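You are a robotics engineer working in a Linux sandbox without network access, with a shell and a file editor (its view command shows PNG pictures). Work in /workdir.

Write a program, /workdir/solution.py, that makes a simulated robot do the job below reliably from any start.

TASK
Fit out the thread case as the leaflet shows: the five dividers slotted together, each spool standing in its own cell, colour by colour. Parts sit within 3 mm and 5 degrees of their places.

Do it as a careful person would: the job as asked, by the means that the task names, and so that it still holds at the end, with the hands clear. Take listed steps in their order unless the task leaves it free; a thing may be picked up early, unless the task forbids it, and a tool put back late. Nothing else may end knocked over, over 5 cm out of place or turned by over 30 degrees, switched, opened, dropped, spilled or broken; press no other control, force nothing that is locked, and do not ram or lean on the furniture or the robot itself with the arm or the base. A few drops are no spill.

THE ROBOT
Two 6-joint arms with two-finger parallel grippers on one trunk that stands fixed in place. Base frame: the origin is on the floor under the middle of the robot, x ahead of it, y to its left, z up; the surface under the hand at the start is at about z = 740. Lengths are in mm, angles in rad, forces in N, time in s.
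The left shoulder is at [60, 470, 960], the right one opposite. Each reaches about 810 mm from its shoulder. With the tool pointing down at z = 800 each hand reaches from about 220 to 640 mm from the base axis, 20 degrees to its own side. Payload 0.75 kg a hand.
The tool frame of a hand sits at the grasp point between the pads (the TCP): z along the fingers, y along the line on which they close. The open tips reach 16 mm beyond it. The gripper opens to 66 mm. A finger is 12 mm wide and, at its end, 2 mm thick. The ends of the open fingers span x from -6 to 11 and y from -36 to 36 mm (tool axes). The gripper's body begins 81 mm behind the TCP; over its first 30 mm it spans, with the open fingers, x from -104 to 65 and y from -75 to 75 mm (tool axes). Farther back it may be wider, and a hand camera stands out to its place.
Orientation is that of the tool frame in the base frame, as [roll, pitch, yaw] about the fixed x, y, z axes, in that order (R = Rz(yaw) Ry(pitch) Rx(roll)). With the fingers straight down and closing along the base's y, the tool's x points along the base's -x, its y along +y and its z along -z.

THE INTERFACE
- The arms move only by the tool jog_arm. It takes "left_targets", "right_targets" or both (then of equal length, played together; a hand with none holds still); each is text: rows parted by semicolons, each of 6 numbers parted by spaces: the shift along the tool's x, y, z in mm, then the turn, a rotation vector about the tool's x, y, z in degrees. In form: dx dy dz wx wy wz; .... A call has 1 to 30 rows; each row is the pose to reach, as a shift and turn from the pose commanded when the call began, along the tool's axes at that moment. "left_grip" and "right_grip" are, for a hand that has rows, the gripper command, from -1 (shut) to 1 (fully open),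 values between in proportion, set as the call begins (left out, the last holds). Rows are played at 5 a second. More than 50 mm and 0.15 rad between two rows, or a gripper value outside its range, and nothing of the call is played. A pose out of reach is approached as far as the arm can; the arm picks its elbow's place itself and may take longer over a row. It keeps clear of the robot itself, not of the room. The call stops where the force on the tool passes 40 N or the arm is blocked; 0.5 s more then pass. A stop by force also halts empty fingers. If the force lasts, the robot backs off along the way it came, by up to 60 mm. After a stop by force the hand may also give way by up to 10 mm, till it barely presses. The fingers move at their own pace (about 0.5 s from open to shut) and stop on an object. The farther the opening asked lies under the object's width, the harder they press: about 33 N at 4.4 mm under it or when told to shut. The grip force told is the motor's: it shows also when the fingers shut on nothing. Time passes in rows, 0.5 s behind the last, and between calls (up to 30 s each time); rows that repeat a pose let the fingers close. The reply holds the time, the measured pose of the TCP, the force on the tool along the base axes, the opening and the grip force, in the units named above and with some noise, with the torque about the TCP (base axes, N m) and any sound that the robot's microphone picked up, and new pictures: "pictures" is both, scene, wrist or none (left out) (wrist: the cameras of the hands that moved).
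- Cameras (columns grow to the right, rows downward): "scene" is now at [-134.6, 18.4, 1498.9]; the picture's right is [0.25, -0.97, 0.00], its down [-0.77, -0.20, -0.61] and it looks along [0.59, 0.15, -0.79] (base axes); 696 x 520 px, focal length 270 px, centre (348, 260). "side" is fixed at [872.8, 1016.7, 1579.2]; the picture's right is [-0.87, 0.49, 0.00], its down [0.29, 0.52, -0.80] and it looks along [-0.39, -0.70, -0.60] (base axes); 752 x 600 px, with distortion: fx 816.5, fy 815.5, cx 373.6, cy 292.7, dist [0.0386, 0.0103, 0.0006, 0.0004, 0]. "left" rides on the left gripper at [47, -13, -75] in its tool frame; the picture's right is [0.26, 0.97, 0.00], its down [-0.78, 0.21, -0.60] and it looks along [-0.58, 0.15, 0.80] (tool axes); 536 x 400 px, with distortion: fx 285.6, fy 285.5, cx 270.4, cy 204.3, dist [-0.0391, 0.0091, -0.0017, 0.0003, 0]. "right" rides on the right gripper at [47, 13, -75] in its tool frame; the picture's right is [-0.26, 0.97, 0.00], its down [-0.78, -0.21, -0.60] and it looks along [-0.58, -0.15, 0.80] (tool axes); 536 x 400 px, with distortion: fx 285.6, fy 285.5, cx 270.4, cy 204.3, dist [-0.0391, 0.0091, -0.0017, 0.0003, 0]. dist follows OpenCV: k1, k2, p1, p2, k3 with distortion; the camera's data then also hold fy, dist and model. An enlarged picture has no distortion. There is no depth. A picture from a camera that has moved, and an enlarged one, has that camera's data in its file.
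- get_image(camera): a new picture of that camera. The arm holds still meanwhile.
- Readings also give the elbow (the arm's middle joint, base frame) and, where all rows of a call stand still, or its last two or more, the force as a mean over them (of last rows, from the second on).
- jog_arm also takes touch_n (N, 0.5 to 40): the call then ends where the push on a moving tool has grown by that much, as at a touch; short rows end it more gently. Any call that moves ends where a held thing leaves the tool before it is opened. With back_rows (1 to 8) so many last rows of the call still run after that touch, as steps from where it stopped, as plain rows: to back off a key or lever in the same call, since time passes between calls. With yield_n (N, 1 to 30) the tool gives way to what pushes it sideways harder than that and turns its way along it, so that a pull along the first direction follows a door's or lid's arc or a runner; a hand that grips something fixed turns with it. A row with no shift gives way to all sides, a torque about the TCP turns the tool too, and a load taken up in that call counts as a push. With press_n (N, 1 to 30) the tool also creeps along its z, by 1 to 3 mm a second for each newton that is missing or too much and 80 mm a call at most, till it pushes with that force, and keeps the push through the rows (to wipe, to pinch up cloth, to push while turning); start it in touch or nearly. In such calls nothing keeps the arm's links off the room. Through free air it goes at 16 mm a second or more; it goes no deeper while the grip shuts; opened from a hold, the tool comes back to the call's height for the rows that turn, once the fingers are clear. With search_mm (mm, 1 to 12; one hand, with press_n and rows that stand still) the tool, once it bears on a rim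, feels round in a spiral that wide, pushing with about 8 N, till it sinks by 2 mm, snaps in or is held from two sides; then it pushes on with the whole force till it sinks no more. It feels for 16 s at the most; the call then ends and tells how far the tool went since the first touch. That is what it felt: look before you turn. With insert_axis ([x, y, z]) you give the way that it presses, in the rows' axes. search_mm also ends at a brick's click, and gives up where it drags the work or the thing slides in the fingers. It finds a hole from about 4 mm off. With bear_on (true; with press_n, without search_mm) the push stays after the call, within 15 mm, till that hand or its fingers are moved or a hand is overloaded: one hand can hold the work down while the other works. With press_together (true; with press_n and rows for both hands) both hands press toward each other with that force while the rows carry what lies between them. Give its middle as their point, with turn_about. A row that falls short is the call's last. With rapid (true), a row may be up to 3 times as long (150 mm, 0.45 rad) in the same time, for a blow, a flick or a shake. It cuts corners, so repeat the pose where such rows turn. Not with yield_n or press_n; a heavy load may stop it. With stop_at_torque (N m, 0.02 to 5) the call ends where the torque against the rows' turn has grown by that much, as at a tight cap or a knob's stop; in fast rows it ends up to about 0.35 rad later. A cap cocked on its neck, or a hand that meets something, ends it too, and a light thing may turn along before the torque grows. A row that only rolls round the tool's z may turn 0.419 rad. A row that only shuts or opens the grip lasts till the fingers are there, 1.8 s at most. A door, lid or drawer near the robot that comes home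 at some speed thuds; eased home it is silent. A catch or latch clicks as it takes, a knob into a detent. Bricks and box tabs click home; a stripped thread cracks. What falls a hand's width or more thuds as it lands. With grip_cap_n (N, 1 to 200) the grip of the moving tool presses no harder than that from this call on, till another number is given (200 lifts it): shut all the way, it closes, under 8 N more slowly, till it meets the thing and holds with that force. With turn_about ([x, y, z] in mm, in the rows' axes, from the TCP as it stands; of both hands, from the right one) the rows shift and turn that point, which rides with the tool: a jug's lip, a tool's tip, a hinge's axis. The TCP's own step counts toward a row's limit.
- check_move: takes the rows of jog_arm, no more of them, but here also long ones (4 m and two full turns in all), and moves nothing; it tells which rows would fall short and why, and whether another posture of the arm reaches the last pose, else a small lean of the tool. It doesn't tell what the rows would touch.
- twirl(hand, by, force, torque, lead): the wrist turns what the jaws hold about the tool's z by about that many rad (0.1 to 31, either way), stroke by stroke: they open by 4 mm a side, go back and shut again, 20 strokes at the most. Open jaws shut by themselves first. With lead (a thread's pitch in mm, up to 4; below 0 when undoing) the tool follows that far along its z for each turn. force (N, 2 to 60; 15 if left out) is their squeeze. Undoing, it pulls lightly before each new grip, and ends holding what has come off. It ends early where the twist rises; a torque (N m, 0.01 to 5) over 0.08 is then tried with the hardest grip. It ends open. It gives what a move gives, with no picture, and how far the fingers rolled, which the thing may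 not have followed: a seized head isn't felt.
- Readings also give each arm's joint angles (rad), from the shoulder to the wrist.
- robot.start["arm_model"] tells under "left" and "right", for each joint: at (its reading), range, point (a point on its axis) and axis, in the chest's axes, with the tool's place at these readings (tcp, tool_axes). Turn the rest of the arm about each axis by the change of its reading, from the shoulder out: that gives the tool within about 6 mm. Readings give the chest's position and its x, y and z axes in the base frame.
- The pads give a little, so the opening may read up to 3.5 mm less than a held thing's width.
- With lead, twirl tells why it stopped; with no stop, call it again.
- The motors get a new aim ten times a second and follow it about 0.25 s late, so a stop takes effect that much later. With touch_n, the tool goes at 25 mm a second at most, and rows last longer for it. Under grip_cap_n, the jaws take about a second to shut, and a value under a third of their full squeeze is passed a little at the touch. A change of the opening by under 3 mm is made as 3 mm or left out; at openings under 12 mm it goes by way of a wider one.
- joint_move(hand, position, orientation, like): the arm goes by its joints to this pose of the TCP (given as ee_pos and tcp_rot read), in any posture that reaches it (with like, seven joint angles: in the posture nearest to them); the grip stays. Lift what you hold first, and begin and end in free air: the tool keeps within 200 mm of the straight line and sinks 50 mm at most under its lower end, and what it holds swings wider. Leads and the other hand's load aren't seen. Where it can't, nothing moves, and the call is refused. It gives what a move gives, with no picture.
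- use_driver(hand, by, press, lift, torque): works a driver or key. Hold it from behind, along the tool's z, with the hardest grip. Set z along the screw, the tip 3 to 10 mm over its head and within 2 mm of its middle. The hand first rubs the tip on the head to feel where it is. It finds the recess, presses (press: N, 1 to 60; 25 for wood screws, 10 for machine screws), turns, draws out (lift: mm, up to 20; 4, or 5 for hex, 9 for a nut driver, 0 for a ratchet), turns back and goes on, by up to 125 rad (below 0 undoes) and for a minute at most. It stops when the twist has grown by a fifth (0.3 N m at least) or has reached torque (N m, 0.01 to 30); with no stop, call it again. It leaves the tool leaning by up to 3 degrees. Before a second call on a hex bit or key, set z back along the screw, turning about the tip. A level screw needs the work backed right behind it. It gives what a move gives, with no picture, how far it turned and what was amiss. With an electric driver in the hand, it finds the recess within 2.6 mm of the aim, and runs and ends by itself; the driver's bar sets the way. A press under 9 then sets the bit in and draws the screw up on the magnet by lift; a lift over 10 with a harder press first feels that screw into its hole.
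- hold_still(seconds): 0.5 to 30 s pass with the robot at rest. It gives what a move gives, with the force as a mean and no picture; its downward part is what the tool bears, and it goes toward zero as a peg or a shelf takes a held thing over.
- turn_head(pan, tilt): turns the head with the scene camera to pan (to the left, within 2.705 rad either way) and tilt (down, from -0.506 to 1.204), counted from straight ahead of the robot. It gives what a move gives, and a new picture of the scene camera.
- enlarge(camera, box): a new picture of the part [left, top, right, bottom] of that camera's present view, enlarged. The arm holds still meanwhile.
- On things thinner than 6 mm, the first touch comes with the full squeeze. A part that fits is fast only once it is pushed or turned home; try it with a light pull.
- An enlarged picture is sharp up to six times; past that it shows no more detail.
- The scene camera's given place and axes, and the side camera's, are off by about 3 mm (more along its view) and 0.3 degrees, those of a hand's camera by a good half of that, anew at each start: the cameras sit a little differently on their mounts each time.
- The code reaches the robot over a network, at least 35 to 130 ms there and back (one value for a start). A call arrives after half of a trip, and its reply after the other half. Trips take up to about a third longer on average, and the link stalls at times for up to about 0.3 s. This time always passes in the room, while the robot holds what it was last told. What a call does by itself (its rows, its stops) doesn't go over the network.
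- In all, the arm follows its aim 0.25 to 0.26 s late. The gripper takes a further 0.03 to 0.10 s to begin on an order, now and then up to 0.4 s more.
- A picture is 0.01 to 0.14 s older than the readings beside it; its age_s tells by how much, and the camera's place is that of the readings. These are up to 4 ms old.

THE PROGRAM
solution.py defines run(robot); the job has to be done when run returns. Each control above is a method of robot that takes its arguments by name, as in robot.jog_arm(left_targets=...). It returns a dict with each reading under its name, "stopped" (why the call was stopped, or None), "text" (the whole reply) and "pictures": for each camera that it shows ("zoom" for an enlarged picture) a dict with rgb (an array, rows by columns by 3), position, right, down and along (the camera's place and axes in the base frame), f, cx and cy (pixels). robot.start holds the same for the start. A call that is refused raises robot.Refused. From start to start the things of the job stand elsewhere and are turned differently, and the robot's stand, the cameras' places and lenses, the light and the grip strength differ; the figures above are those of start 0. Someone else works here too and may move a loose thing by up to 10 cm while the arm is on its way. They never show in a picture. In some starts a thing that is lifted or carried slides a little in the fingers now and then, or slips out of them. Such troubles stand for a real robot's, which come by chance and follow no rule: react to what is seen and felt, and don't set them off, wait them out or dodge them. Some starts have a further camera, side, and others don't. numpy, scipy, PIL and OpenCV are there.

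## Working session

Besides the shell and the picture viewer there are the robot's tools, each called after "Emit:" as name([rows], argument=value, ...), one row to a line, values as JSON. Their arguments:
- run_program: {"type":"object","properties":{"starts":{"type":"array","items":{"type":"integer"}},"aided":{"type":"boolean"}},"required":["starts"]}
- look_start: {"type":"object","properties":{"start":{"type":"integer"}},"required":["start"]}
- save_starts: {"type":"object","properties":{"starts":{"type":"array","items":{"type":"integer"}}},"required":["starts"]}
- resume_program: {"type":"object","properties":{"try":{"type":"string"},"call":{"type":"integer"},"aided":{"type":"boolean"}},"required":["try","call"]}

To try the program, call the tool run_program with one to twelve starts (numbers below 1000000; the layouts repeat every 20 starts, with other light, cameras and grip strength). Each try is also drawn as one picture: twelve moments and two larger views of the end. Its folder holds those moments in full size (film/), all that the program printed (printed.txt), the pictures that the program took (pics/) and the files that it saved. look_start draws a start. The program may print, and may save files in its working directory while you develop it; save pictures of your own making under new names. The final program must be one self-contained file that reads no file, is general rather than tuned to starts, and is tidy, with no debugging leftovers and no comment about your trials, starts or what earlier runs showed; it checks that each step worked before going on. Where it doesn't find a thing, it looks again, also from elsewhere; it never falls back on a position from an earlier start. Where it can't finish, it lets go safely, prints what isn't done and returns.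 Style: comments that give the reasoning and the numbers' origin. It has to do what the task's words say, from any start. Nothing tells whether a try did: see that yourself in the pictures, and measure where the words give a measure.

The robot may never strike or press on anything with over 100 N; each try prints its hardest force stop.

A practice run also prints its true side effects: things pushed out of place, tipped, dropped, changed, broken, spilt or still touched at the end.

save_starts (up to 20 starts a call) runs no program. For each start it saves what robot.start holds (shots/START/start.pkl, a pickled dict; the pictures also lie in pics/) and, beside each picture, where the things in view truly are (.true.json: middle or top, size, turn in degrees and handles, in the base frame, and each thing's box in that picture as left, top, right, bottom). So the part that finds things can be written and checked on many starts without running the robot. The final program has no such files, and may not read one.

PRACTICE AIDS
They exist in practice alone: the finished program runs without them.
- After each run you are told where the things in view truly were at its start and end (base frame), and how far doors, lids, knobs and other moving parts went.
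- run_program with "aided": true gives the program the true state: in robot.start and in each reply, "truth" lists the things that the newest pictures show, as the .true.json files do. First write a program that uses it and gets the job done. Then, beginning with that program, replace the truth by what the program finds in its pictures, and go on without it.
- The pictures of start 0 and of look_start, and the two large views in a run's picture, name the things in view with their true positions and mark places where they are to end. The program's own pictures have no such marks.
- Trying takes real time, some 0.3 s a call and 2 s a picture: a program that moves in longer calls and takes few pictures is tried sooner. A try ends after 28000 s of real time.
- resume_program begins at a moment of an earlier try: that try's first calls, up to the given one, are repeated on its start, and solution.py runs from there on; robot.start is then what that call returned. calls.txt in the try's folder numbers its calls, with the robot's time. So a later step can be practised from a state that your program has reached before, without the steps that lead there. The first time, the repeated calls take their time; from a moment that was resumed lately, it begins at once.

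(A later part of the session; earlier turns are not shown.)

```bash
cd /workdir && cat src/f_moves.py
```

```text
# ---------------------------------------------------------------------------------------------
# Moving about: choosing among poses of the hand, and getting there without touching anything.
# ---------------------------------------------------------------------------------------------

DOWN = turn(X * np.pi)              # fingers down, camera towards +x
GAPE = 18.0                         # how much wider than a part the fingers open to take it


def tilted(degrees):
    """A hand that points down and leans over to its camera's side."""
    return turn(Y * degrees * DEG) @ DOWN


def raised(poses, height):
    """Poses higher up; from low down beside the deck, the way up slants out from under it."""
    poses = np.array(poses)
    poses[..., 0, 3] += 0.4 * height * ((poses[..., 0, 3] < 245) & (poses[..., 2, 3] < TABLE + 33))
    return shift(z=height) @ poses


class Mover(Room):
    def clearance(self, arm, pose, width, ignore=(), load=None, limit=25.0):
        """The least distance, up to a limit, from the hand at a pose to anything else. load gives
        points in the tool frame that count as part of the hand."""
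        points = hand_points(arm.side, round(width))
        points = carry(pose, points if load is None else np.vstack([points, load]))
        gap = min(limit, 2 * (points[:, 2].min() - TABLE) + 6)      # the table is known best
        for body in self.bodies:
            if body not in ignore and body is not arm.held:
                # The deck goes with the shoulder, wherever the cameras have found that to be.
                place = shift(*(arm.root - arm.shoulder)[:3, 3]) if body is DECK else body.pose
                local = (points - place[:3, 3]) @ place[:3, :3]
                local = local[(abs(local - body.shape.middle) < body.shape.half + gap).all(1)]
                if len(local):
                    gap = min(gap, body.shape.distance(local).min() - 6 * (body is self.leaflet))
        return gap

    @staticmethod
    def effort(arm, poses, lift):
        """The strain of poses that are come at from lift mm above. A leaning hand counts as some
        strain too, since it sees less and gives way sideways as it bears down."""
        tilt = np.arccos(np.clip(-poses[..., 2, 2], -1, 1)) / DEG
        strain = np.maximum(arm.strain(poses), arm.strain(raised(poses, lift)))
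        return np.where(tilt < 58, strain + (tilt / 30) ** 2, np.inf)

    def best(self, arm, poses, width, lift, ignore=(), extra=0.0):
        """The cost and number of the best of some poses, by effort and by room for the hand."""
        costs = self.effort(arm, poses, lift) + extra
        best = (np.inf, None)
        for number in np.argsort(costs):
            if costs[number] >= best[0]:
                break
            gap = min(self.clearance(arm, raised(poses[number], height), width, ignore, limit=12)
                      for height in (0, lift / 2, lift))
            if gap > 1 and costs[number] + 12 / gap - 1 < best[0]:
                best = (costs[number] + 12 / gap - 1, number)
        return best

    def route(self, arm, goal, width):
        """Joint angles that lead to goal: straight, or else with the hand drawn up and back."""
        def aside(q, up, back):
            return arm.angles_for(shift(-back * np.cos(q[0]), -back * np.sin(q[0]), up) @ arm.pose_at(q))

        def spare(pose):
            """The room beyond what is wanted: 22 mm, or less near an end that has less."""
            wanted = min(22, *(room - 2 + norm((pose - end)[:3, 3]) / 4 for end, room in ends))
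            return self.clearance(arm, pose, width, load=load) - wanted

        load = carry(arm.hold, arm.held.shape.outline(Z, 9)[0]) if arm.held else None
        ends = [(end, self.clearance(arm, end, width, load=load)) for end in map(arm.pose_at, (arm.goal, goal))]
        best = (-np.inf, None)
        for up, back in ((0, 0), (25, 10), (60, 30), (60, -40), (100, 90), (150, 60), (150, -60)):
            stops = np.array([arm.goal, aside(arm.goal, up, back), aside(goal, up, back), goal])
            stops[1:3] = np.clip(stops[1:3], LOWEST, HIGHEST)
            fine = np.vstack([np.linspace(a, b, 20) for a, b in zip(stops, stops[1:])])
            poses = [arm.pose_at(q) for q in fine]
            # A row may be 50 mm and 0.15 rad; the allowance for friction needs some of that.
            steps = [twist_to(b, a) for a, b in zip(poses, poses[1:])]
            way = np.cumsum([0] + [max(norm(s[:3]) / 30, norm(s[3:]) / 0.1) + 1e-6 for s in steps])
            count = int(way[-1]) + 4
            pace = np.minimum(np.minimum(np.arange(count) + 1, count - np.arange(count)), 4)
            path = np.stack([np.interp(np.cumsum(pace) / pace.sum() * way[-1], way, joint)
                             for joint in fine.T], 1)
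            best = max(best, (min(spare(arm.pose_at(q)) for q in path), path), key=lambda way: way[0])
            if best[0] >= 0:
                break
        if best[0] < -12:
            raise Trouble(f"the {arm.side} arm has no clear way")
        return best[1]

    def travel(self, arm, goal, width=None):
        if not arm.anchored:
            arm.anchor()
        if norm(goal - arm.goal) > 0.01:
            arm.follow(self.route(arm, goal, max(arm.width, width or 0)), width)

    def park(self, arm):
        self.travel(arm, arm.rest, None if arm.held else OPEN)

    def go(self, arm, pose, width=None):
        self.park(self.right if arm is self.left else self.left)
        self.travel(arm, arm.angles_for(pose), width)

    def view(self, arm, point, distance, aside=0.0):
        """Bring the open hand's camera to bear on a point, rolled about so far from straight."""
        sight = shift(*-carry(arm.mount, unit(np.array([0, -0.3, 1])) * distance))
        leans = (-30, -15, 0, 15, 30)
        poses = np.array([shift(*point) @ yaw @ tilted(t) @ sight
                          for t in leans for yaw in turns(15, stop=360)])
        extra = abs(arm.angles_for(poses)[:, 5] - aside) + np.repeat(leans, 24) / 30
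        extra[(poses @ arm.mount)[:, 0, 3] < 230] = np.inf          # the deck would be in the way
        _, number = self.best(arm, poses, OPEN, -25, extra=extra)
        if number is not None:
            self.go(arm, poses[number], OPEN)
        return number is not None

    def take(self, arm, body, pose, thickness, lift, gape=GAPE):
        """Close the fingers, coming from above, on a body that is so thick between them."""
        grasp = inv(body.pose) @ pose
        self.go(arm, raised(pose, lift), thickness + gape)
        self.look(arm, body, wide=True)
        arm.settle(raised(body.pose @ grasp, 36), 2.5)
        self.look(arm, body)
        arm.settle(body.pose @ grasp, 1.6)
        arm.follow([arm.goal] * 3, width=0, push=TOUCHING)
        if abs(arm.width + 1.5 - thickness) > 2.4:          # the pads give by up to 3.5 mm
            raise Trouble(f"the fingers closed to {arm.width:.1f} mm on the {body.name}")

    def pick(self, arm, body, pose, thickness, lift, gape=GAPE):
        self.take(arm, body, pose, thickness, lift, gape)
        self.look(arm, body)            # while it still stands, its height is known exactly
        arm.held, arm.hold, arm.grip, body.on = body, inv(arm.pose) @ body.pose, arm.width, arm
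        arm.line(raised(arm.pose_at(arm.goal), lift), strict=False)

    def let_go(self, arm, gape, lift):
        """Open the fingers by so much and draw them straight up."""
        if arm.held:
            arm.held.on, arm.held = self.ground(arm.held.middle)[0], None
        arm.follow([arm.goal] * 2, width=arm.width + gape, push=TOUCHING)
        arm.line(raised(arm.pose_at(arm.goal), lift), strict=False)
```

```bash
cd /workdir && cat src/a_head.py src/b_shapes.py
```

```text
"""Fit out the thread case: slot in the five dividers, then stand the twelve spools in their cells."""

import collections
import contextlib
import functools
import itertools

import cv2
import numpy as np
from scipy.spatial.transform import Rotation

cv2.setNumThreads(1)

# ---------------------------------------------------------------------------------------------
# Poses: 4 x 4 matrices in mm. A twist is a shift (mm) and a rotation vector (rad).
# ---------------------------------------------------------------------------------------------

X, Y, Z = np.eye(3)
DEG = np.pi / 180
inv, norm = np.linalg.inv, np.linalg.norm


def unit(v):
    return v / np.maximum(norm(v, axis=-1, keepdims=True), 1e-12)


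def frame(rot, pos):
    pose = np.eye(4)
    pose[:3, :3], pose[:3, 3] = rot, pos
    return pose


def shift(x=0.0, y=0.0, z=0.0):
    return frame(np.eye(3), (x, y, z))


def turn(vector):
    return frame(cv2.Rodrigues(np.asarray(vector, float))[0], 0)


def carry(pose, points):
    return np.asarray(points, float) @ pose[:3, :3].T + pose[:3, 3]


def twist_to(goal, pose):
    """The twist, in base axes and about the pose's own origin, that takes pose to goal."""
    spin = Rotation.from_matrix(goal[:3, :3] @ pose[:3, :3].T).as_rotvec()
    return np.r_[goal[:3, 3] - pose[:3, 3], spin]


def twisted(pose, twist, about=None):
    about = pose[:3, 3] if about is None else about
    return shift(*(about + twist[:3])) @ turn(twist[3:]) @ shift(*-about) @ pose


def heading(vector):
    return np.arctan2(vector[1], vector[0])


def wrapped(angle):
    return (angle + np.pi) % (2 * np.pi) - np.pi


def lean(pose):
    """The angle between the pose's z axis and straight up."""
    return np.arccos(np.clip(pose[2, 2], -1, 1))


# ---------------------------------------------------------------------------------------------
# The parts: sizes and colours, measured in enlarged pictures of them.
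# ---------------------------------------------------------------------------------------------

TABLE = 740.0                       # height of the table top, from the task
PITCH = 52.0                        # from cell to cell: 48 mm of cell and 4 mm of divider
RIM, FLOOR = 42.0, 12.0             # heights in the case, above its underside
INNER, OUTER = (102.0, 76.0), (114.0, 88.0)     # half sizes of the case
GROOVE = (5.0, 5.0)                 # width and depth
SPOOL_HEIGHT = 60.0

# A tone is (mean of the logs of R, G and B; log R/G; log G/B). Shade and exposure change only
# the first figure, and the cameras' casts move the other two by about 0.05.
TONES = {
    "table": (4.60, 0.02, 0.18), "board": (4.55, 0.18, 0.45), "felt": (3.70, 0.00, 0.30),
    "oak": (4.25, 0.43, 0.62), "birch": (4.60, 0.22, 0.54), "core": (4.60, 0.10, 0.24),
    "bore": (3.90, 0.08, 0.20), "brass": (4.10, 0.35, 1.00), "baize": (3.50, -0.05, 0.38),
    "paper": (4.80, 0.08, 0.27), "ink": (4.10, 0.17, 0.39), "robot": (3.80, 0.05, 0.10),
    "red": (3.85, 1.12, 0.21), "orange": (4.20, 0.68, 0.90), "yellow": (4.20, 0.27, 1.36),
    "green": (4.00, -0.48, 0.84), "teal": (4.05, -0.86, 0.22), "blue": (4.00, -0.17, -0.44),
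    "purple": (4.15, 0.55, -0.47), "pink": (4.45, 0.56, 0.03), "brown": (3.70, 0.36, 0.44),
    "white": (4.87, 0.10, 0.24), "grey": (4.38, 0.08, 0.18), "black": (3.40, 0.07, 0.14),
}
STUFF = {name: number for number, name in enumerate(TONES)}
TONE = np.array(list(TONES.values()), np.float32)
# Strong colours pale in shade and in glare, so they are allowed to stray farther.
TONE_SPREAD = np.c_[np.full(len(TONE), 0.55),
                    0.07 + 0.17 * abs(TONE[:, 1:] - TONE[0, 1:])].astype(np.float32)
SCATTER = np.random.default_rng(0).uniform(size=(400, 3))       # for sampling a volume


class Boxes:
    """A shape made of boxes along its own axes, each (stuff, x0, x1, y0, y1, z0, z1)."""

    def __init__(self, boxes, plain=()):
        self.stuff = np.array([STUFF[box[0]] for box in boxes])
        spans = np.sort(np.array([box[1:] for box in boxes], np.float32).reshape(-1, 3, 2))
        self.low, self.high = spans[..., 0], spans[..., 1]
        self.half = (self.high.max(0) - self.low.min(0)) / 2
        self.middle, self.radius = self.low.min(0) + self.half, norm(self.half)
        self.edges = [(np.insert(corner, axis, span[axis, 0]), axis, np.ptp(span[axis]))
                      for span, box in zip(spans, boxes) if box[0] not in plain
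                      for axis in range(3)
                      for corner in itertools.product(*np.delete(span, axis, 0))]

    def outline(self, eye, step):
        """Points about a step apart on all edges, and the edges' directions there."""
        start, axis, length = (np.array(column) for column in zip(*self.edges))
        count = np.maximum(np.round(length / step), 1).astype(int)
        edge = np.repeat(np.arange(len(count)), count)
        along = (np.arange(len(edge)) - (np.cumsum(count) - count)[edge] + 0.5) / count[edge]
        way = np.eye(3)[axis[edge]]
        return start[edge] + way * (along * length[edge])[:, None], way

    def cast(self, eye, rays):
        """For each ray the distance to the shape (inf if it misses), the stuff and the face."""
        slope = np.ascontiguousarray(1 / np.where(rays == 0, 1e-9, rays).T, np.float32)[:, None]
        a, b = (np.ascontiguousarray((ends - eye).T, np.float32)[..., None] * slope
                for ends in (self.low, self.high))
        near = np.minimum(a, b)
        enter = near.max(0)
        enter[(enter > np.maximum(a, b).min(0)) | (enter < 0)] = np.inf
        ray, box = np.arange(len(rays)), enter.argmin(0)
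        return enter[box, ray], self.stuff[box], near[:, box, ray].argmax(0)

    def inside(self, stuff):
        boxes = np.resize(np.flatnonzero(self.stuff == stuff), len(SCATTER))
        return self.low[boxes] + SCATTER * (self.high - self.low)[boxes]

    def distance(self, points):
        gap = np.maximum(self.low - points[:, None], points[:, None] - self.high)
        return (norm(np.maximum(gap, 0), axis=2) + np.minimum(gap.max(2), 0)).min(1)


class Drums:
    """A shape made of cone sections round its own z axis, each (stuff, z0, z1, r0, r1)."""

    def __init__(self, drums):
        self.stuff = np.array([STUFF[drum[0]] for drum in drums])
        self.drums = np.array([drum[1:] for drum in drums], float)
        self.half = np.array([self.drums[:, 2:].max()] * 2 + [self.drums[:, 1].max() / 2])
        self.middle, self.radius = Z * self.half, norm(self.half[1:])

    def outline(self, eye, step):
        points, ways = [], []
        for z0, z1, r0, r1 in self.drums:
            for z, r in ((z0, r0), (z1, r1)):
                angle = np.linspace(0, 2 * np.pi, max(12, int(2 * np.pi * r / step)), False)
                points.append(np.c_[r * np.cos(angle), r * np.sin(angle), 0 * angle + z])
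                ways.append(np.c_[-np.sin(angle), np.cos(angle), 0 * angle])
            # The two lines along which the line of sight grazes the mantle.
            graze = (r0 + (r1 - r0) * (eye[2] - z0) / (z1 - z0)) / max(norm(eye[:2]), 1e-6)
            for angle in heading(eye) + np.arccos([graze] * 2) * (1, -1) if abs(graze) < 1 else ():
                out = np.array([np.cos(angle), np.sin(angle), 0])
                line = (r1 - r0) * out + (z1 - z0) * Z
                count = max(1, round(norm(line) / step))
                points.append(r0 * out + z0 * Z + np.outer(np.arange(count) + 0.5, line / count))
                ways.append(np.tile(unit(line), (count, 1)))
        return np.vstack(points), np.vstack(ways)

    def cast(self, eye, rays):
        z0, z1, r0, r1 = self.drums.T
        taper = (r1 - r0) / (z1 - z0)
        flat, rise = rays[:, :2], rays[:, 2:] + 1e-12
        at_eye = r0 + taper * (eye[2] - z0)
        square, cross, far = (flat ** 2).sum(1)[:, None], flat @ eye[:2, None], eye[:2] @ eye[:2]
        a, b = square - (taper * rise) ** 2, cross - at_eye * taper * rise
        root = b * b - a * (far - at_eye ** 2)
        mantle = (-b - np.sqrt(abs(root))) / a
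        height = eye[2] + mantle * rise
        mantle[(root < 0) | (height < z0) | (height > z1)] = np.inf
        cap = (np.where(rise < 0, z1, z0) - eye[2]) / rise
        cap[far + 2 * cap * cross + cap ** 2 * square > np.where(rise < 0, r1, r0) ** 2] = np.inf
        both = np.c_[mantle, cap]
        both[both < 0] = np.inf
        face = both.argmin(1)
        return both[np.arange(len(rays)), face], self.stuff[face % len(z0)], face

    def inside(self, stuff):
        drums = self.drums[self.stuff == stuff]
        size = drums[:, 2:].max() * np.sqrt(2)
        return (SCATTER - (0.5, 0.5, 0)) * (size, size, np.ptp(drums[:, :2])) + Z * drums[0, 0]

    def distance(self, points):
        z0, z1, r0, r1 = self.drums.T
        out = norm(points[:, :2], axis=1)[:, None] - np.maximum(r0, r1)
        over = np.maximum(z0 - points[:, 2:], points[:, 2:] - z1)
        outside = np.hypot(np.maximum(out, 0), np.maximum(over, 0))
        return (outside + np.minimum(np.maximum(out, over), 0)).min(1)


def between(half, cuts, width):
    """The pieces that are left of -half..half after slots of that width are cut out."""
    ends = [-half, *(cut + side * width / 2 for cut in cuts for side in (-1, 1)), half]
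    return zip(ends[::2], ends[1::2])


SHORT_AT, LONG_AT = (-PITCH, 0.0, PITCH), (-PITCH / 2, PITCH / 2)


def case_shape():
    """Origin in the middle of the underside, x along the long side, the knob towards -y."""
    (ix, iy), (ox, oy), (width, depth) = INNER, OUTER, GROOVE
    boxes = [("felt", -ix - depth, ix + depth, -iy - depth, iy + depth, 1, FLOOR),
             ("brass", -9, 9, -oy, -oy - 18, 15, 33)]
    for s in (-1, 1):
        boxes += [("oak", -ox, ox, s * (iy + depth), s * oy, 0, RIM),
                  ("oak", s * (ix + depth), s * ox, -oy, oy, 0, RIM)]
        boxes += [("oak", a, b, s * iy, s * (iy + depth), FLOOR, RIM)
                  for a, b in between(ix + depth, SHORT_AT, width)]
        boxes += [("oak", s * ix, s * (ix + depth), a, b, FLOOR, RIM)
                  for a, b in between(iy, LONG_AT, width)]
    return Boxes(boxes, plain=("brass",))


def divider_shape(long):
    """Origin in the middle, x along it, z up. Long ones are notched above, short ones below."""
    half, cuts, up = (106.5, SHORT_AT, 15) if long else (80.5, LONG_AT, -15)
    return Boxes([("birch", -half, half, -2, 2, -up, 0)]
                 + [("birch", a, b, -2, 2, 0, up) for a, b in between(half, cuts, GROOVE[0])])


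RACK_AT = (-72.0, 72.0, -36.0, 0.0, 36.0)       # the rack's slots: two long ones, three short ones
PLANK = 8.0                                     # thickness of the rack's base and of the board


def rack_shape():
    """Origin in the middle of the underside, x along the dividers."""
    return Boxes([("birch", -124.5, 124.5, -94.5, 94.5, 0, PLANK - 0.5),
                  ("baize", -118.5, 118.5, -88.5, 88.5, 1, PLANK)]
                 + [("oak", x - 4, x + 4, a, b, PLANK, PLANK + 10) for x in (-59, 59)
                    for a, b in between(84.5, sorted(RACK_AT), 5)])


def board_shape():
    return Boxes([("board", -140, 140, -104, 104, 0, PLANK)])


LEANING = shift(z=5) @ turn(Y * 30 * DEG)       # how the leaflet stands on its foot


def leaflet_shape():
    """An A3 card, origin in the middle of its lower edge, with its eight drawings as patches."""
    drawings = [(-151, 69, 46, 36), (-50, 72, 40, 26), (52, 59, 40, 26), (153, 59, 40, 26)]
    drawings += [(y, 191, 40, 26) for y in (-151, -50, 52, 153)]
    return Boxes([("paper", 0, 8, -212, 212, -2, 303)]
                 + [("ink", -0.1, 1, y - w, y + w, z - h, z + h) for y, z, w, h in drawings],
                 plain=("ink",))


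def spool_shape(colour):
    """Origin in the middle of the foot, z up: flange, thread, shoulder, tube and its bore."""
    return Drums([("core", 0, 2.5, 18, 18), (colour, 3.5, 8, 15.8, 16.8), (colour, 8, 50, 16.8, 16.8),
                  (colour, 50, 55, 16.8, 15), ("core", 55, SPOOL_HEIGHT, 5.7, 5.7),
                  ("bore", 59.9, SPOOL_HEIGHT + 0.01, 4.2, 4.2)])


LYING = shift(-SPOOL_HEIGHT / 2, 0, 18) @ turn(Y * 91.4 * DEG)    # on its flange and its shoulder
HALF_TURN = turn(Z * np.pi)


class Body:
    def __init__(self, name, shape, pose=None, on=None):
        self.name, self.shape, self.pose = name, shape, pose
        self.on = on                # the body or arm that carries it; None for the table
        self.slot = None            # of a divider that is seated: its pose in the case

    @property
    def middle(self):
        return carry(self.pose, self.shape.middle)

    def distance(self, points):
        return self.shape.distance(carry(inv(self.pose), np.atleast_2d(points)))


# The deck that the arms stand on; it juts out over the table's edge.
DECK = Body("deck", Boxes([("robot", -300, 181, -640, 640, 788, 834)]
                         + [("robot", -30, 150, y - 90, y + 90, 834, 1000) for y in (-470, 470)]),
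            np.eye(4))
```

```bash
cd /workdir && cat src/c_fit.py src/c_gfind.py
```

```text
# ---------------------------------------------------------------------------------------------
# Measuring: the parts' edges are drawn into the pictures and moved until they meet the real ones.
# ---------------------------------------------------------------------------------------------

def tones(rgb):
    r, g, b = np.moveaxis(np.log(rgb + np.float32(6)), -1, 0)     # 6: above the cameras' grain
    return np.stack([(r + g + b) / 3, r - g, g - b], -1)


def likeness(tone, stuff):
    """0..1: how well tones pass for that stuff; long-tailed, since shadows are tinted."""
    expected = TONE[stuff]
    off = tone - expected
    # The 6 that is added before the log makes a colour paler in deep shade.
    pale = (1 - 6 * np.exp(-tone[..., :1])) / (1 - 6 * np.exp(-expected[..., :1]))
    off[..., 1:] += expected[..., 1:] * (1 - pale)
    off[..., 0] = np.maximum(off[..., 0], 0.5 * off[..., 0] - 0.3)     # shade can be deep
    return (1 + ((off / TONE_SPREAD[stuff]) ** 2).sum(-1) / 8) ** -3


class Picture:
    def __init__(self, data, balance=1.0):
        self.rgb = np.asarray(data["rgb"], np.float32) * np.float32(balance)
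        self.size = np.array(self.rgb.shape[1::-1])
        self.focal = np.array([data["f"], data.get("fy", data["f"])])
        self.centre = np.array([data["cx"], data["cy"]]) - 0.5     # the data count from a corner
        self.dist = np.array(data.get("dist", np.zeros(5)), float)
        u, _, v = np.linalg.svd(np.c_[data["right"], data["down"], data["along"]])
        self.pose = frame(u @ v, data["position"])
        self.hidden = np.zeros(self.rgb.shape[:2], np.uint8)      # where the robot is in the way

    def project(self, points):
        """The pixels of points in the base frame, and their depths."""
        local = (np.atleast_2d(points) - self.pose[:3, 3]) @ self.pose[:3, :3]
        x, y = (local[:, :2] / np.maximum(local[:, 2:], 1)).T
        k1, k2, p1, p2, k3 = self.dist
        r2 = np.minimum(x * x + y * y, 2)
        gain = 1 + r2 * (k1 + r2 * (k2 + r2 * k3)) + 2 * np.clip(p1 * y + p2 * x, -0.01, 0.01)
        return np.c_[x * gain + p2 * r2, y * gain + p1 * r2] * self.focal + self.centre, local[:, 2]

    def rays(self, pixels):
        flat = (np.reshape(pixels, (-1, 1, 2)) - self.centre) / self.focal
        flat = cv2.undistortPoints(flat, np.eye(3), self.dist)[:, 0]
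        return unit(np.c_[flat, np.ones(len(flat))]) @ self.pose[:3, :3].T

    def shows(self, pixels):
        cell = np.clip(np.round(pixels), 0, self.size - 1).astype(int)
        inside = ((pixels > 1) & (pixels < self.size - 2)).all(-1)
        return inside & (self.hidden[cell[..., 1], cell[..., 0]] == 0)

    def colours(self, pixels):
        return cv2.remap(self.rgb, pixels.astype(np.float32), None, cv2.INTER_LINEAR,
                         borderMode=cv2.BORDER_REPLICATE)

    def balance(self):
        """The gains that take out the camera's cast, by giving the table its known tone."""
        tone = tones(cv2.blur(self.rgb, (5, 5))[self.hidden == 0]) - TONE[STUFF["table"]]
        table = tone[(abs(tone) < (0.5, 0.14, 0.14)).all(1)]
        light, red, yellow = np.median(table, 0) if len(table) > 5000 else (0, 0, 0)
        return np.exp(-np.array([red, 0, -yellow]) + (red - yellow) / 3 - light)

    def hide(self, corners):
        """Leave out what lies behind the convex hull of these points."""
        pixels, depth = self.project(corners)
        if (depth > 1).sum() > 2:
            hull = cv2.convexHull(np.clip(pixels[depth > 1], -9000, 9000).astype(np.int32))
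            cv2.fillConvexPoly(self.hidden, hull, 1)


def cast(bodies, eye, rays):
    """What each ray meets first: distance, stuff, and a number for the face (-1: the table)."""
    distance = np.full(len(rays), np.inf)
    stuff, face = np.full(len(rays), STUFF["table"]), np.full(len(rays), -1)
    for number, body in enumerate(bodies):
        middle = body.middle - eye
        near = np.flatnonzero(middle @ middle - (rays @ middle) ** 2 < body.shape.radius ** 2)
        if len(near):
            hit = body.shape.cast(carry(inv(body.pose), eye), rays[near] @ body.pose[:3, :3])
            first = hit[0] < distance[near]
            near = near[first]
            distance[near], stuff[near] = hit[0][first], hit[1][first]
            face[near] = hit[2][first] + 100 * number
    return distance, stuff, face


class Edges:
    """Points on the edges of a body that a picture should show, each with the places across
    the edge where the picture has a step between the two colours that are to be expected."""

    CHOICES = 4

    def __init__(self, picture, body, bodies, reach, spacing):
        self.picture, self.body = picture, body
        self.count = 0
        eye = picture.pose[:3, 3]
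        step = spacing * max(norm(body.middle - eye) - body.shape.radius / 2, 70) / picture.focal[0]
        local, ways = body.shape.outline(carry(inv(body.pose), eye), step)
        points = carry(body.pose, local)
        pixels, depth = picture.project(points)
        keep = np.flatnonzero(picture.shows(pixels) & (depth > 30))
        sight = points[keep] - eye
        keep = keep[cast(bodies, eye, unit(sight))[0] > norm(sight, axis=1) - 1]
        if not len(keep):
            return
        along = picture.project(carry(body.pose, local[keep] + 0.1 * ways[keep]))[0] - pixels[keep]
        across = unit(along)[:, ::-1] * (1, -1)
        # Edges seen end on, or shared by two boxes, would count many times over.
        slant = np.round(heading(across.T) / (np.pi / 4)).astype(int) % 4
        cell = (pixels[keep] / (0.7 * spacing)).astype(int)
        sides = pixels[keep, None] + across[:, None] * np.array([-2.5, -0.4, 0.4, 2.5])[:, None]
        _, stuff, face = (a.reshape(-1, 4) for a in cast(bodies, eye, picture.rays(sides)))
        crease = stuff[:, 1] == stuff[:, 2]
        good = (stuff[:, 0] == stuff[:, 1]) & (stuff[:, 2] == stuff[:, 3])
        good &= ~crease | ((face[:, 1] != face[:, 2]) & (face[:, 0] == face[:, 1])
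                           & (face[:, 2] == face[:, 3]) & (reach < 2))
        good &= (stuff != STUFF["brass"]).all(1) & picture.shows(sides).all(1)
        good = np.flatnonzero(good)
        good = good[np.unique(((cell[:, 0] * 1000 + cell[:, 1]) * 4 + slant)[good], return_index=True)[1]]
        keep, self.count = keep[good], len(good)
        if self.count:
            self.local, self.pixels, self.across = local[keep], pixels[keep], across[good]
            self.crease = crease[good]
            self.reach = np.clip(reach * picture.focal[0] / depth[keep], 2.5, 90)
            self.search(stuff[good, 1, None], stuff[good, 2, None])

    def search(self, before, behind):
        half = int(self.reach.max()) + 4
        offsets = np.arange(-half, half + 1)
        line = self.pixels[:, None] + self.across[:, None] * offsets[:, None]
        aside = self.across[:, None, ::-1] * (1.2, -1.2)
        rgb = sum(self.picture.colours(line + k * aside) for k in (-1, 0, 1)) / 3
        self.faint = self.crease | (rgb[:, half - 3:half + 4].mean(2).max(1) < 28)
        slope = norm(rgb[:, 2:] - rgb[:, :-2], axis=2)
        left, mid, right = slope[:, :-2], slope[:, 1:-1], slope[:, 2:]
        seen = self.picture.shows(line)
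        peak = (mid >= left) & (mid > right) & (mid > 2 + 0.01 * rgb[:, 2:-2].sum(2)) & seen[:, :-4] & seen[:, 4:]
        row, at = np.nonzero(peak & (abs(offsets[2:-2]) <= self.reach[:, None]))
        # The colours are taken 2 and 4 pixels off, since some cameras draw a rim round each edge.
        a, b = (tones(rgb[row, np.clip(at + 2 + np.c_[[2, 4]] * side, 0, 2 * half)]) for side in (-1, 1))
        before, behind = before[row, 0], behind[row, 0]
        a_fits, b_fits = likeness(a, before), likeness(b, behind)
        # A shadow's edge has the same stuff on both sides, and a wrong edge has them swapped.
        rivals = (a_fits + likeness(a, behind)) * (b_fits + likeness(b, before))
        score = np.where(before == behind, 0.5, a_fits * b_fits / rivals) * (a_fits * b_fits) ** 0.25
        weight = np.zeros(mid.shape)
        weight[row, at] = score.max(0) * (1 - np.exp(-((a - b)[0] ** 2).sum(1) / 0.2 ** 2))
        place = offsets[2:-2] + 0.5 * (right - left) / np.maximum(2 * mid - left - right, 1e-3)
        best = np.argsort(-weight, axis=1)[:, :self.CHOICES]
        self.weight = np.take_along_axis(weight, best, 1)
        self.place = np.where(self.weight > 0, np.take_along_axis(place, best, 1), 0)

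    def slopes(self, freedoms):
        """How many pixels each point moves across its edge for a unit of each freedom."""
        points = carry(self.body.pose, self.local)
        here = self.picture.project(points)[0]
        pull = np.stack([((self.picture.project(points + 0.01 * axis)[0] - here)
                          * self.across).sum(1) / 0.01 for axis in (X, Y, Z)], 1)
        return np.hstack([((self.body in f.things) - (self.picture in f.things))
                          * np.c_[pull, np.cross(points - f.about, pull)] @ f.basis
                          for f in freedoms])


class Freedom:
    """Bodies and pictures that may move as one. Each column of basis is a twist about a point,
    by one standard deviation."""

    def __init__(self, things, about, basis):
        self.things, self.about, self.basis = things, np.array(about), basis
        self.moved, self.spread = np.zeros(6), None     # a fit's twist and its covariance


def leeway(things, mm, degrees, axes=np.eye(3)):
    """A freedom of so many mm along and degrees about axes through the first thing's origin."""
    spread = np.r_[np.broadcast_to(mm, 3), np.broadcast_to(degrees, 3) * DEG]
    return Freedom(things, things[0].pose[:3, 3], (np.kron(np.eye(2), axes) * spread)[:, spread > 0])


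def sliding(things, mm, degrees):
    return leeway(things, (mm, mm, 0), (0, 0, degrees))


class Fit:
    """Moves things within their freedoms until the bodies' edges lie on those in the pictures.
    looks pairs each picture with the bodies to look for in it; bodies are all that may be in
    the way or behind; reach is how far (mm) an edge may be from where it is expected."""

    def __init__(self, looks, bodies, freedoms, reach, guesses=1):
        sizes = [f.basis.shape[1] for f in freedoms]
        parts = [slice(end - size, end) for size, end in zip(sizes, np.cumsum(sizes))]
        self.moved, self.edges = np.zeros(sum(sizes)), []
        spread = np.eye(sum(sizes))
        reaches = [reach / 2.5 ** k for k in range(6) if reach / 2.5 ** k > 1.5] + [1.0]
        for reach in reaches:
            spacing = 9 if reach > 4 else 5
            self.edges = [edges for picture, wanted in looks for body in wanted
                          if (edges := Edges(picture, body, bodies, reach, spacing)).count]
            if not self.edges:
                break
            step, spread = self.solve(freedoms, guesses if reach == reaches[0] else 1)
            self.moved += step
            for freedom, part in zip(freedoms, parts):
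                twist = freedom.basis @ step[part]
                for thing in freedom.things:
                    thing.pose = twisted(thing.pose, twist, freedom.about)
                freedom.about += twist[:3]
                freedom.moved += twist
        for freedom, part in zip(freedoms, parts):
            freedom.spread = freedom.basis @ spread[part, part] @ freedom.basis.T

    def solve(self, freedoms, guesses):
        """Weighted least squares with soft matches that are drawn in step by step."""
        slopes = np.vstack([edges.slopes(freedoms) for edges in self.edges])
        place, weight, reach = (np.concatenate([getattr(edges, name) for edges in self.edges])
                                for name in ("place", "weight", "reach"))
        size = slopes.shape[1]

        def match(step, blur):
            share = weight * np.exp(-0.5 * ((place - (slopes @ step)[:, None]) / blur[:, None]) ** 2)
            total = share.sum(1)
            return (share * place).sum(1) / (total + 1e-12), total / (total + 0.08)

        starts = np.random.default_rng(0).normal(size=(guesses, size))
        starts *= 0.4 / np.sqrt(((slopes @ starts.T / reach[:, None]) ** 2).mean() + 0.16)
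        starts[0] = 0
        found = []
        for step in starts:
            for part in (0.5, 0.35, 0.25, 0.2, 0.15, 0.12, 0.1, 0.1)[2 * bool(step.any()):]:
                blur = np.maximum(reach * part, 0.7)
                aim, trust = match(step, blur)
                # Neighbouring points share their errors: about six count as one.
                rows = slopes.T * (trust / (6 * blur ** 2))
                spread = inv(rows @ slopes + np.eye(size))
                step = spread @ (rows @ aim - self.moved)
            found.append((trust.sum() - ((self.moved + step) ** 2).sum(), step, spread, trust))
        _, step, spread, trust = max(found, key=lambda result: result[0])
        ends = np.cumsum([edges.count for edges in self.edges])
        for edges, part in zip(self.edges, np.split(trust, ends)):
            edges.met = part > 0.4
        return step, spread

    def support(self, body=None, picture=None):
        """The share of the expected outline that was found, and the number of points found."""
        met = [edges.met[edges.met & ~edges.crease | ~edges.faint] for edges in self.edges
               if body in (None, edges.body) and picture in (None, edges.picture)]
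        met = np.concatenate(met + [[]])
        return met.sum() / (len(met) + 3), int(met.sum())


# ---------------------------------------------------------------------------------------------
# Finding: where would a part explain the colours that the known things leave unexplained?
# ---------------------------------------------------------------------------------------------

class TopView:
    """Pictures from one camera, laid out on the plane of the table in steps of so many mm."""

    def __init__(self, pictures, step):
        self.eye, self.step = pictures[0].pose[:3, 3], step
        self.points = self.grid(np.arange(60, 1400, step), np.arange(-900, 900, step)) + Z * TABLE
        size = self.points.shape[:2]
        self.tone, self.rough = np.full(size + (3,), 4, np.float32), np.zeros(size, np.float32)
        self.seen = np.zeros(size, bool)
        for picture in pictures:
            pixels, depth = picture.project(self.points.reshape(-1, 3))
            pixels = np.clip(pixels, -9, 9000).reshape(*size, 2).astype(np.float32)
            shown = picture.shows(pixels) & (depth.reshape(size) > 30)
            tone = tones(cv2.GaussianBlur(picture.rgb, None, 1))
            grain = abs(tone[..., 0] - cv2.GaussianBlur(tone[..., 0], None, 2.5))
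            rough = cv2.GaussianBlur(grain, None, 2) / np.median(grain)
            for layer, image in ((self.tone, tone), (self.rough, rough)):
                layer[shown] = cv2.remap(image, pixels, None, cv2.INTER_LINEAR)[shown]
            self.seen |= shown

    @staticmethod
    def grid(xs, ys):
        return np.stack(np.meshgrid(xs, ys, 0.0, indexing="ij"), -1)[:, :, 0]

    def table(self):
        """The table top: the rectangle round all large, light patches of hardly any colour."""
        light, red, yellow = np.moveaxis(self.tone, -1, 0)
        like = self.seen & (light > 4.0) & (abs(red) < 0.15) & (yellow < 0.33)
        like = cv2.morphologyEx(np.uint8(like & (self.points[..., 0] < 1000)), cv2.MORPH_OPEN, None)
        _, patch, figures, _ = cv2.connectedComponentsWithStats(like)
        large = (figures[:, cv2.CC_STAT_AREA] * self.step ** 2 > 250 ** 2)[patch] & (like > 0)
        middle, (a, b), angle = cv2.minAreaRect(np.float32(self.points[large, :2]))
        return Body("table", Boxes([("table", -a / 2, a / 2, -b / 2, b / 2, -900, 900)]),
                    shift(*middle, TABLE) @ turn(Z * angle * DEG))

    def guesses(self, shape, rests, known, table, count):
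        """The likeliest poses of a shape: each is one of the rests, shifted over the table."""
        stuff = np.zeros(self.seen.shape, int)
        stuff[self.seen] = cast(known, self.eye, unit(self.points[self.seen] - self.eye))[1]
        # The table and the board are smooth, which tells them from grey and white thread.
        smooth = np.isin(stuff, (STUFF["table"], STUFF["board"]))
        explained = likeness(self.tone, stuff) / (1 + smooth * (self.rough / 3) ** 4)
        beyond = table.distance(self.points.reshape(-1, 3)).reshape(stuff.shape)
        explained[np.isin(stuff, (STUFF["paper"], STUFF["ink"]))] = 1
        floor = beyond > 0
        explained[floor] = np.clip(3 * likeness(self.tone[floor], STUFF["oak"]), 0.15, 1)
        half = int(1.3 * shape.radius / self.step) + 4          # room for its slanted outline
        gain = {s: np.pad(self.seen * np.log((likeness(self.tone, s) + 0.1) / (explained + 0.1)),
                          3 * half).astype(np.float32) for s in set(shape.stuff)}
        around = self.grid(*[np.arange(-half, half + 1) * self.step] * 2).reshape(-1, 3)
        allowed = (beyond < 25) & (self.points[..., 0] < 860) & (abs(self.points[..., 1]) < 720)
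        found, block = [], 32                   # within a block the shape looks about the same
        for i, j in itertools.product(*(range(k.min(), k.max(), block) for k in allowed.nonzero())):
            sites = self.points[i:i + block, j:j + block]
            site = sites[len(sites) // 2, sites.shape[1] // 2]
            for rest in rests if self.seen[i:i + block + half, j:j + block].any() else ():
                pose = shift(*site) @ rest
                sight = carry(pose, shape.middle) - self.eye
                off = np.round((self.eye + sight * (TABLE - self.eye[2]) / sight[2] - site) / self.step)
                rays = unit(site + off * self.step + around - self.eye)
                stuff = cast([Body("", shape, pose)], self.eye, rays)[1].reshape(2 * half + 1, -1)
                a, b = np.clip(off[:2], -2 * half, 2 * half).astype(int) + (i, j) + 2 * half
                window = np.s_[a:a + len(sites) + 2 * half, b:b + sites.shape[1] + 2 * half]
                score = sum(cv2.matchTemplate(gain[s][window], np.float32(stuff == s), cv2.TM_CCORR)
                            for s in gain) * allowed[i:i + block, j:j + block]
                peaks = (score == cv2.dilate(score, np.ones((7, 7)))) & (score > 5)
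                found += [(s, shift(*p) @ rest) for s, p in zip(score[peaks], sites[peaks])]
        best = []
        for _, pose in sorted(found, key=lambda guess: -guess[0]):
            middle = carry(pose, shape.middle)
            if sum(norm(carry(other, shape.middle) - middle) < 40 for other in best) < 3:
                best.append(pose)
            if len(best) == count:
                break
        return best
```

```bash
cd /workdir && cat src/d_arm.py
```

```text
# ---------------------------------------------------------------------------------------------
# The arms. They are soft and their readings are some degrees off, so each keeps two models: how
# its joints trail their commands, and where the hand truly is at given readings.
# ---------------------------------------------------------------------------------------------

UPPER_ARM, FOREARM, HAND = np.array([59.55, 0, 300]), 300.0, 199.75      # from arm_model
OPEN = 66.0
TOUCHING = np.zeros(6)              # a push of no force
# Well inside the joints' ranges, and away from a straight elbow or wrist, where the least shift
# of the tool would swing the joints far.
LOWEST = np.array([-2.6, -1.50, 0.42, -1.50, 0.12, -2.92])
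HIGHEST = np.array([2.6, 1.19, 3.02, 1.50, 2.10, 2.92])


def spin(axis, angles):
    """Rotation matrices about the y (1) or z (2) axis."""
    a, b = (axis + 1) % 3, (axis + 2) % 3
    rot = np.zeros(np.shape(angles) + (3, 3))
    rot[..., axis, axis] = 1
    rot[..., a, a] = rot[..., b, b] = np.cos(angles)
    rot[..., b, a], rot[..., a, b] = np.sin(angles), -np.sin(angles)
    return rot


def chain(q):
    """From the shoulder: the tool's pose, and for each joint its axis and a point on it."""
    swung = spin(2, q[0])
    bent = swung @ spin(1, q[1] + q[2])
    rolled = bent @ spin(2, q[3])
    tool = rolled @ spin(1, q[4]) @ spin(2, q[5])
    elbow = swung @ spin(1, q[1]) @ UPPER_ARM
    wrist = elbow + FOREARM * bent[:, 2]
    axes = np.array([Z, swung[:, 1], swung[:, 1], bent[:, 2], rolled[:, 1], tool[:, 2]])
    return frame(tool, wrist + HAND * tool[:, 2]), axes, np.array([0 * Z] * 2 + [elbow] + [wrist] * 3)


def unchain(poses):
    """The joint angles, elbow up, for tool poses from the shoulder."""
    wrist = poses[..., :3, 3] - HAND * poses[..., :3, 2]
    span, upper = norm(wrist, axis=-1), norm(UPPER_ARM)
    drop = np.arccos(wrist[..., 2] / span)
    above, below = (np.arccos(np.clip((span ** 2 + a ** 2 - b ** 2) / (2 * span * a), -1, 1))
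                    for a, b in ((upper, FOREARM), (FOREARM, upper)))
    swing = np.arctan2(wrist[..., 1], wrist[..., 0])
    shoulder = drop - above - np.arctan2(UPPER_ARM[0], UPPER_ARM[2])
    rest = spin(1, -drop - below) @ spin(2, -swing) @ poses[..., :3, :3]
    return np.stack([swing, shoulder, drop + below - shoulder,
                     np.arctan2(rest[..., 1, 2], rest[..., 0, 2]),
                     np.arccos(np.clip(rest[..., 2, 2], -1, 1)),
                     np.arctan2(rest[..., 2, 1], -rest[..., 2, 0])], -1)


def burden(q):
    """The torque (N m) of the arm's weight on each joint, for about a kilogram a link."""
    upper, fore = np.sin(q[..., 1] + 0.2), np.sin(q[..., 1] + q[..., 2])
    steep = np.cos(q[..., 1] + q[..., 2])
    (c3, c4), (s3, s4) = (np.moveaxis(f(q[..., 3:5]), -1, 0) for f in (np.cos, np.sin))
    elbow = 5.6 * fore + 0.8 * (fore * c4 + steep * c3 * s4)
    return np.stack([0 * fore, 9.6 * upper + elbow, elbow, -0.8 * fore * s3 * s4,
                     0.8 * (steep * s4 + fore * c3 * c4), 0 * fore], -1)


def hand_pieces(side, width):
    """The hand as blocks of 2 x 2 x 2 corners in the tool frame, from the task and pictures."""
    lens = -13 if side == "left" else 13
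    rings = [[(z, -x, x, s * width / 2, s * (width / 2 + thick)) for z, x, thick in pair]
             for s in (-1, 1)
             for pair in (((16, 5, 1.5), (0, 9, 7)), ((0, 9, 7), (-45, 20, 24)),
                          ((-45, 29, 25), (-81, 27, 42)))]
    rings += [[(z, *across) for z in depth] for depth, across in (
        ((-81, -105), (-28, 28, -75, 75)),                  # the fingers' rail
        ((-68, -95), (25, 65, lens - 15, lens + 15)),      # the camera
        ((-95, -142), (-114, -25, -25, 25)),               # the housing opposite
        ((-105, -230), (-30, 30, -35, 35)))]                # the wrist
    return np.array([[[[(x, y, ring[0]) for y in ring[3:]] for x in ring[1:3]] for ring in pair]
                     for pair in rings], float)


@functools.cache
def hand_points(side, width):
    """Points all over the hand, closer together on the fingers."""
    points = []
    for piece in hand_pieces(side, width):
        gap = 6 if piece[..., 2].max() > -1 else 17
        shares = [np.linspace(0, 1, 2 + int(norm(np.diff(piece, axis=k), axis=-1).max() / gap))
                  for k in range(3)]
        block = np.einsum("ai,bj,ck,ijkx->abcx", *(np.c_[1 - s, s] for s in shares), piece)
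        skin = np.ones(block.shape[:3], bool)
        skin[1:-1, 1:-1, 1:-1] = False
        points.append(block[skin])
    return np.vstack(points)


class Trouble(Exception):
    """A step did not work out, and the table has to be looked over before going on."""


class Arm:
    # What is unknown at first, as standard deviations: the joints' zeros, their give under the
    # burden, where the shoulder is, where the hand sits, and a rest that changes with posture.
    DOUBT = np.r_[0.02, 0.02, 0.03, 0.05, 0.05, 0.05, 0, 0.001, 0.001, 0.015, 0.015, 0,
                  [4] * 3, [0.005] * 3, [1] * 3, [0.003] * 3, [0.6] * 3, [0.003] * 3]
    # A picture is a moment older than its readings, and the joints tremble by so much (rad).
    TREMBLE = np.array([0.0005, 0.0005, 0.0005, 0.002, 0.003, 0.002])
    STIFFNESS = np.array([80, 80, 80, 10, 10, 10])      # N m per rad, from the sag and the torques

    def __init__(self, robot, side):
        self.robot, self.side, start = robot, side, robot.start
        self.shoulder = shift(*np.add(start["chest position"], start["arm_model"][side]["point"][1]))
        self.mount = inv(self.reported(start)) @ Picture(start["pictures"][side]).pose
        self.errors, self.doubt = np.zeros(len(self.DOUBT)), np.diag(self.DOUBT ** 2)
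        self.sense = np.zeros(6)            # which way each joint last went, -1..1
        self.trail = np.zeros((2, 6))       # what lag() has been found to miss, going down and up
        self.aim = None                     # the pose last commanded, None where that isn't known
        self.anchored = False               # whether aim is known exactly
        self.push = TOUCHING
        self.held = self.hold = None        # the body in the hand, and its pose in the tool frame
        self.grip = None                    # the opening that was read as it was taken
        self.q = self.goal = unchain(inv(self.shoulder) @ self.reported(start))
        self.rest = np.array([1.1 if side == "left" else -1.1, -0.2, 1.75, 0, 1.5, 0])
        self.read(start)

    def reported(self, reply):
        rot = Rotation.from_euler("xyz", reply[self.side + "_tcp_rot"]).as_matrix()
        return frame(rot, reply[self.side + "_ee_pos"])

    def read(self, reply):
        q = unchain(inv(self.shoulder) @ self.reported(reply))
        if reply[self.side + "_joint angles"][5] < 0:       # the same pose, wrist bent the other way
            q[3:] = wrapped(q[3] + np.pi), -q[4], wrapped(q[5] + np.pi)
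        kept = np.r_[np.ones(24), np.full(6, np.exp(-norm(q - self.q) / 0.4))]
        self.errors *= kept
        self.doubt = self.doubt * np.outer(kept, kept) + np.diag((1 - kept ** 2) * self.DOUBT ** 2)
        self.q, self.width = q, reply[self.side + "_width"]
        self.update()

    def update(self):
        self.zero, self.give, root, tip, rest = self.errors.reshape(5, 6)
        self.root, self.tip = twisted(self.shoulder, root), twisted(np.eye(4), tip + rest)
        self.pose = self.pose_at(self.q)
        if self.held:
            self.held.pose = self.pose @ self.hold

    def bend(self, q):
        return self.zero + self.give * burden(q)

    def pose_at(self, q):
        """Where the tool truly is when the joints read q."""
        return self.root @ chain(q + self.bend(q))[0] @ self.tip

    def angles_for(self, poses):
        true = unchain(inv(self.root) @ poses @ inv(self.tip))
        return true - self.bend(true)

    def strain(self, poses):
        """How awkward poses are: 0 at ease, 1 for each joint that is half way from there to its
        limit, and inf where too little is left for the corrections that follow from looking."""
        q = self.angles_for(poses)
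        room = np.minimum((q - LOWEST) / (0.4, 0.2, 0.55, 1.0, 0.5, 0.6),
                          (HIGHEST - q) / (0.4, 0.12, 0.3, 1.0, 0.3, 0.6))
        return np.where(room.min(-1) > 0.12, (1 / np.clip(room, 0.12, 1) - 1).sum(-1), np.inf)

    def freedom(self, things):
        """The freedom of things that ride on the hand, and how the errors move the hand."""
        _, axes, points = chain(self.q + self.bend(self.q))
        reach = self.pose[:3, 3] - self.root[:3, 3]
        joints = np.vstack([np.cross(axes, reach - points).T, axes.T])
        root = np.block([[np.eye(3), np.cross(np.eye(3), reach).T], [np.zeros((3, 3)), np.eye(3)]])
        tip = np.kron(np.eye(2), self.pose[:3, :3])
        slopes = np.hstack([joints, joints * burden(self.q), root, tip, tip])
        spread = slopes @ self.doubt @ slopes.T + joints * self.TREMBLE ** 2 @ joints.T
        return Freedom(things, self.pose[:3, 3], np.linalg.cholesky(spread)), slopes

    def learn(self, freedom, slopes):
        """A Kalman step from where a fit has found the hand."""
        before = freedom.basis @ freedom.basis.T
        gain = self.doubt @ slopes.T @ inv(before)
        self.errors += gain @ freedom.moved
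        self.doubt -= gain @ (before - freedom.spread) @ gain.T
        self.update()

    def forget(self):
        """Allow for what has been learnt being partly wrong."""
        self.doubt = 0.95 * self.doubt + 0.05 * np.diag(self.DOUBT ** 2)

    def lag(self, q):
        """Reading less command (rad): sag, and friction against the way that each joint goes.
        The figures were measured by moving the joints to and fro."""
        weight = burden(q)
        sag = np.array([0, 4.6, 2, 0, 0, 0]) + weight * (0, 1.4, 1.4, 11, 11, 0)
        friction = np.array([3.5, 2, 3.5, 2.5, 2.5, 5]) + abs(weight) * (0, 0.9, 0.9, 0, 0, 0)
        return ((sag - self.sense * friction) / 1000
                + self.trail.mean(0) + self.sense * (self.trail[1] - self.trail[0]) / 2)

    def follow(self, path, width=None, push=None, **options):
        """Lead the joints through these readings, five a second. push is the force and torque
        (N, N m) that the tool is to build up on what it touches, or None in free air; there, what
        the joints fall short by at the end is remembered and allowed for from then on."""
        if self.aim is None:
            self.aim, self.goal = self.shoulder @ chain(self.q - self.lag(self.q))[0], self.q
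        if width is not None:
            options[self.side + "_grip"] = float(np.clip(width / (OPEN / 2) - 1, -1, 1))
        pushes = np.linspace(self.push, TOUCHING if push is None else push, len(path) + 1)[1:]
        for first in range(0, len(path), 30):
            rows = []
            for q, self.push in zip(path[first:first + 30], pushes[first:]):
                self.sense, self.goal = np.clip(self.sense + (q - self.goal) / 0.001, -1, 1), q
                tool, axes, points = chain(q)
                torque = np.cross(axes, tool[:3, 3] - points) @ self.push[:3] / 1000 + axes @ self.push[3:]
                aim = self.shoulder @ chain(q - self.lag(q) + torque / self.STIFFNESS)[0]
                row = twist_to(inv(self.aim) @ aim, np.eye(4)) / (1, 1, 1, DEG, DEG, DEG)
                rows.append(" ".join(f"{number:.3f}" for number in row))
            reply = self.robot.jog_arm(**{self.side + "_targets": "; ".join(rows)}, **options)
            self.aim = aim
            self.read(reply)
            if reply["stopped"]:
                self.aim, self.goal, self.push, self.anchored = None, self.q, TOUCHING, False
                raise Trouble(f"the {self.side} arm was stopped ({reply['stopped']})")
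        if push is None:
            share = 0.55 + 0.3 * np.outer((-1, 1), self.sense)
            self.trail = np.clip(self.trail + share * (self.q - self.goal), -0.03, 0.03)
        return reply

    def anchor(self):
        """Rows count from the pose last commanded, which no reading tells: command one outright."""
        self.sense[:], self.trail[:] = 0, 0
        aim = self.shoulder @ chain(self.q - self.lag(self.q))[0]
        angles = Rotation.from_matrix(aim[:3, :3]).as_euler("xyz")
        with contextlib.suppress(self.robot.Refused):
            self.read(self.robot.joint_move(hand=self.side, position=aim[:3, 3].tolist(),
                                            orientation=angles.tolist()))
            self.aim, self.goal, self.anchored = aim, self.q, True

    def trace(self, poses, strict=True, **options):
        path = self.angles_for(np.array(poses))
        if strict and ((path < LOWEST) | (path > HIGHEST)).any():
            raise Trouble(f"the {self.side} arm cannot reach that far")
        return self.follow(np.clip(path, LOWEST, HIGHEST), **options)

    def line(self, pose, step=15.0, **options):
        """Go straight to a pose in steps of at most so many mm, slowing down towards it."""
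        start = self.pose_at(self.goal)
        twist = twist_to(pose, start)
        count = 1 + int(1.6 * max(norm(twist[:3]) / step, norm(twist[3:]) / 0.09))
        shares = np.sin(np.linspace(0, np.pi / 2, count + 1)[1:])
        return self.trace([twisted(start, share * twist) for share in shares], **options)

    def settle(self, pose, within=1.0, tries=4, step=15.0):
        """Go to a pose, and go on correcting until the readings put the tool that near to it."""
        self.line(pose, step)
        for _ in range(tries):
            if norm(twist_to(pose, self.pose) * (1, 1, 0.6, 60, 60, 60)) < within:
                break
            self.goal = self.q
            self.trace([pose])
```

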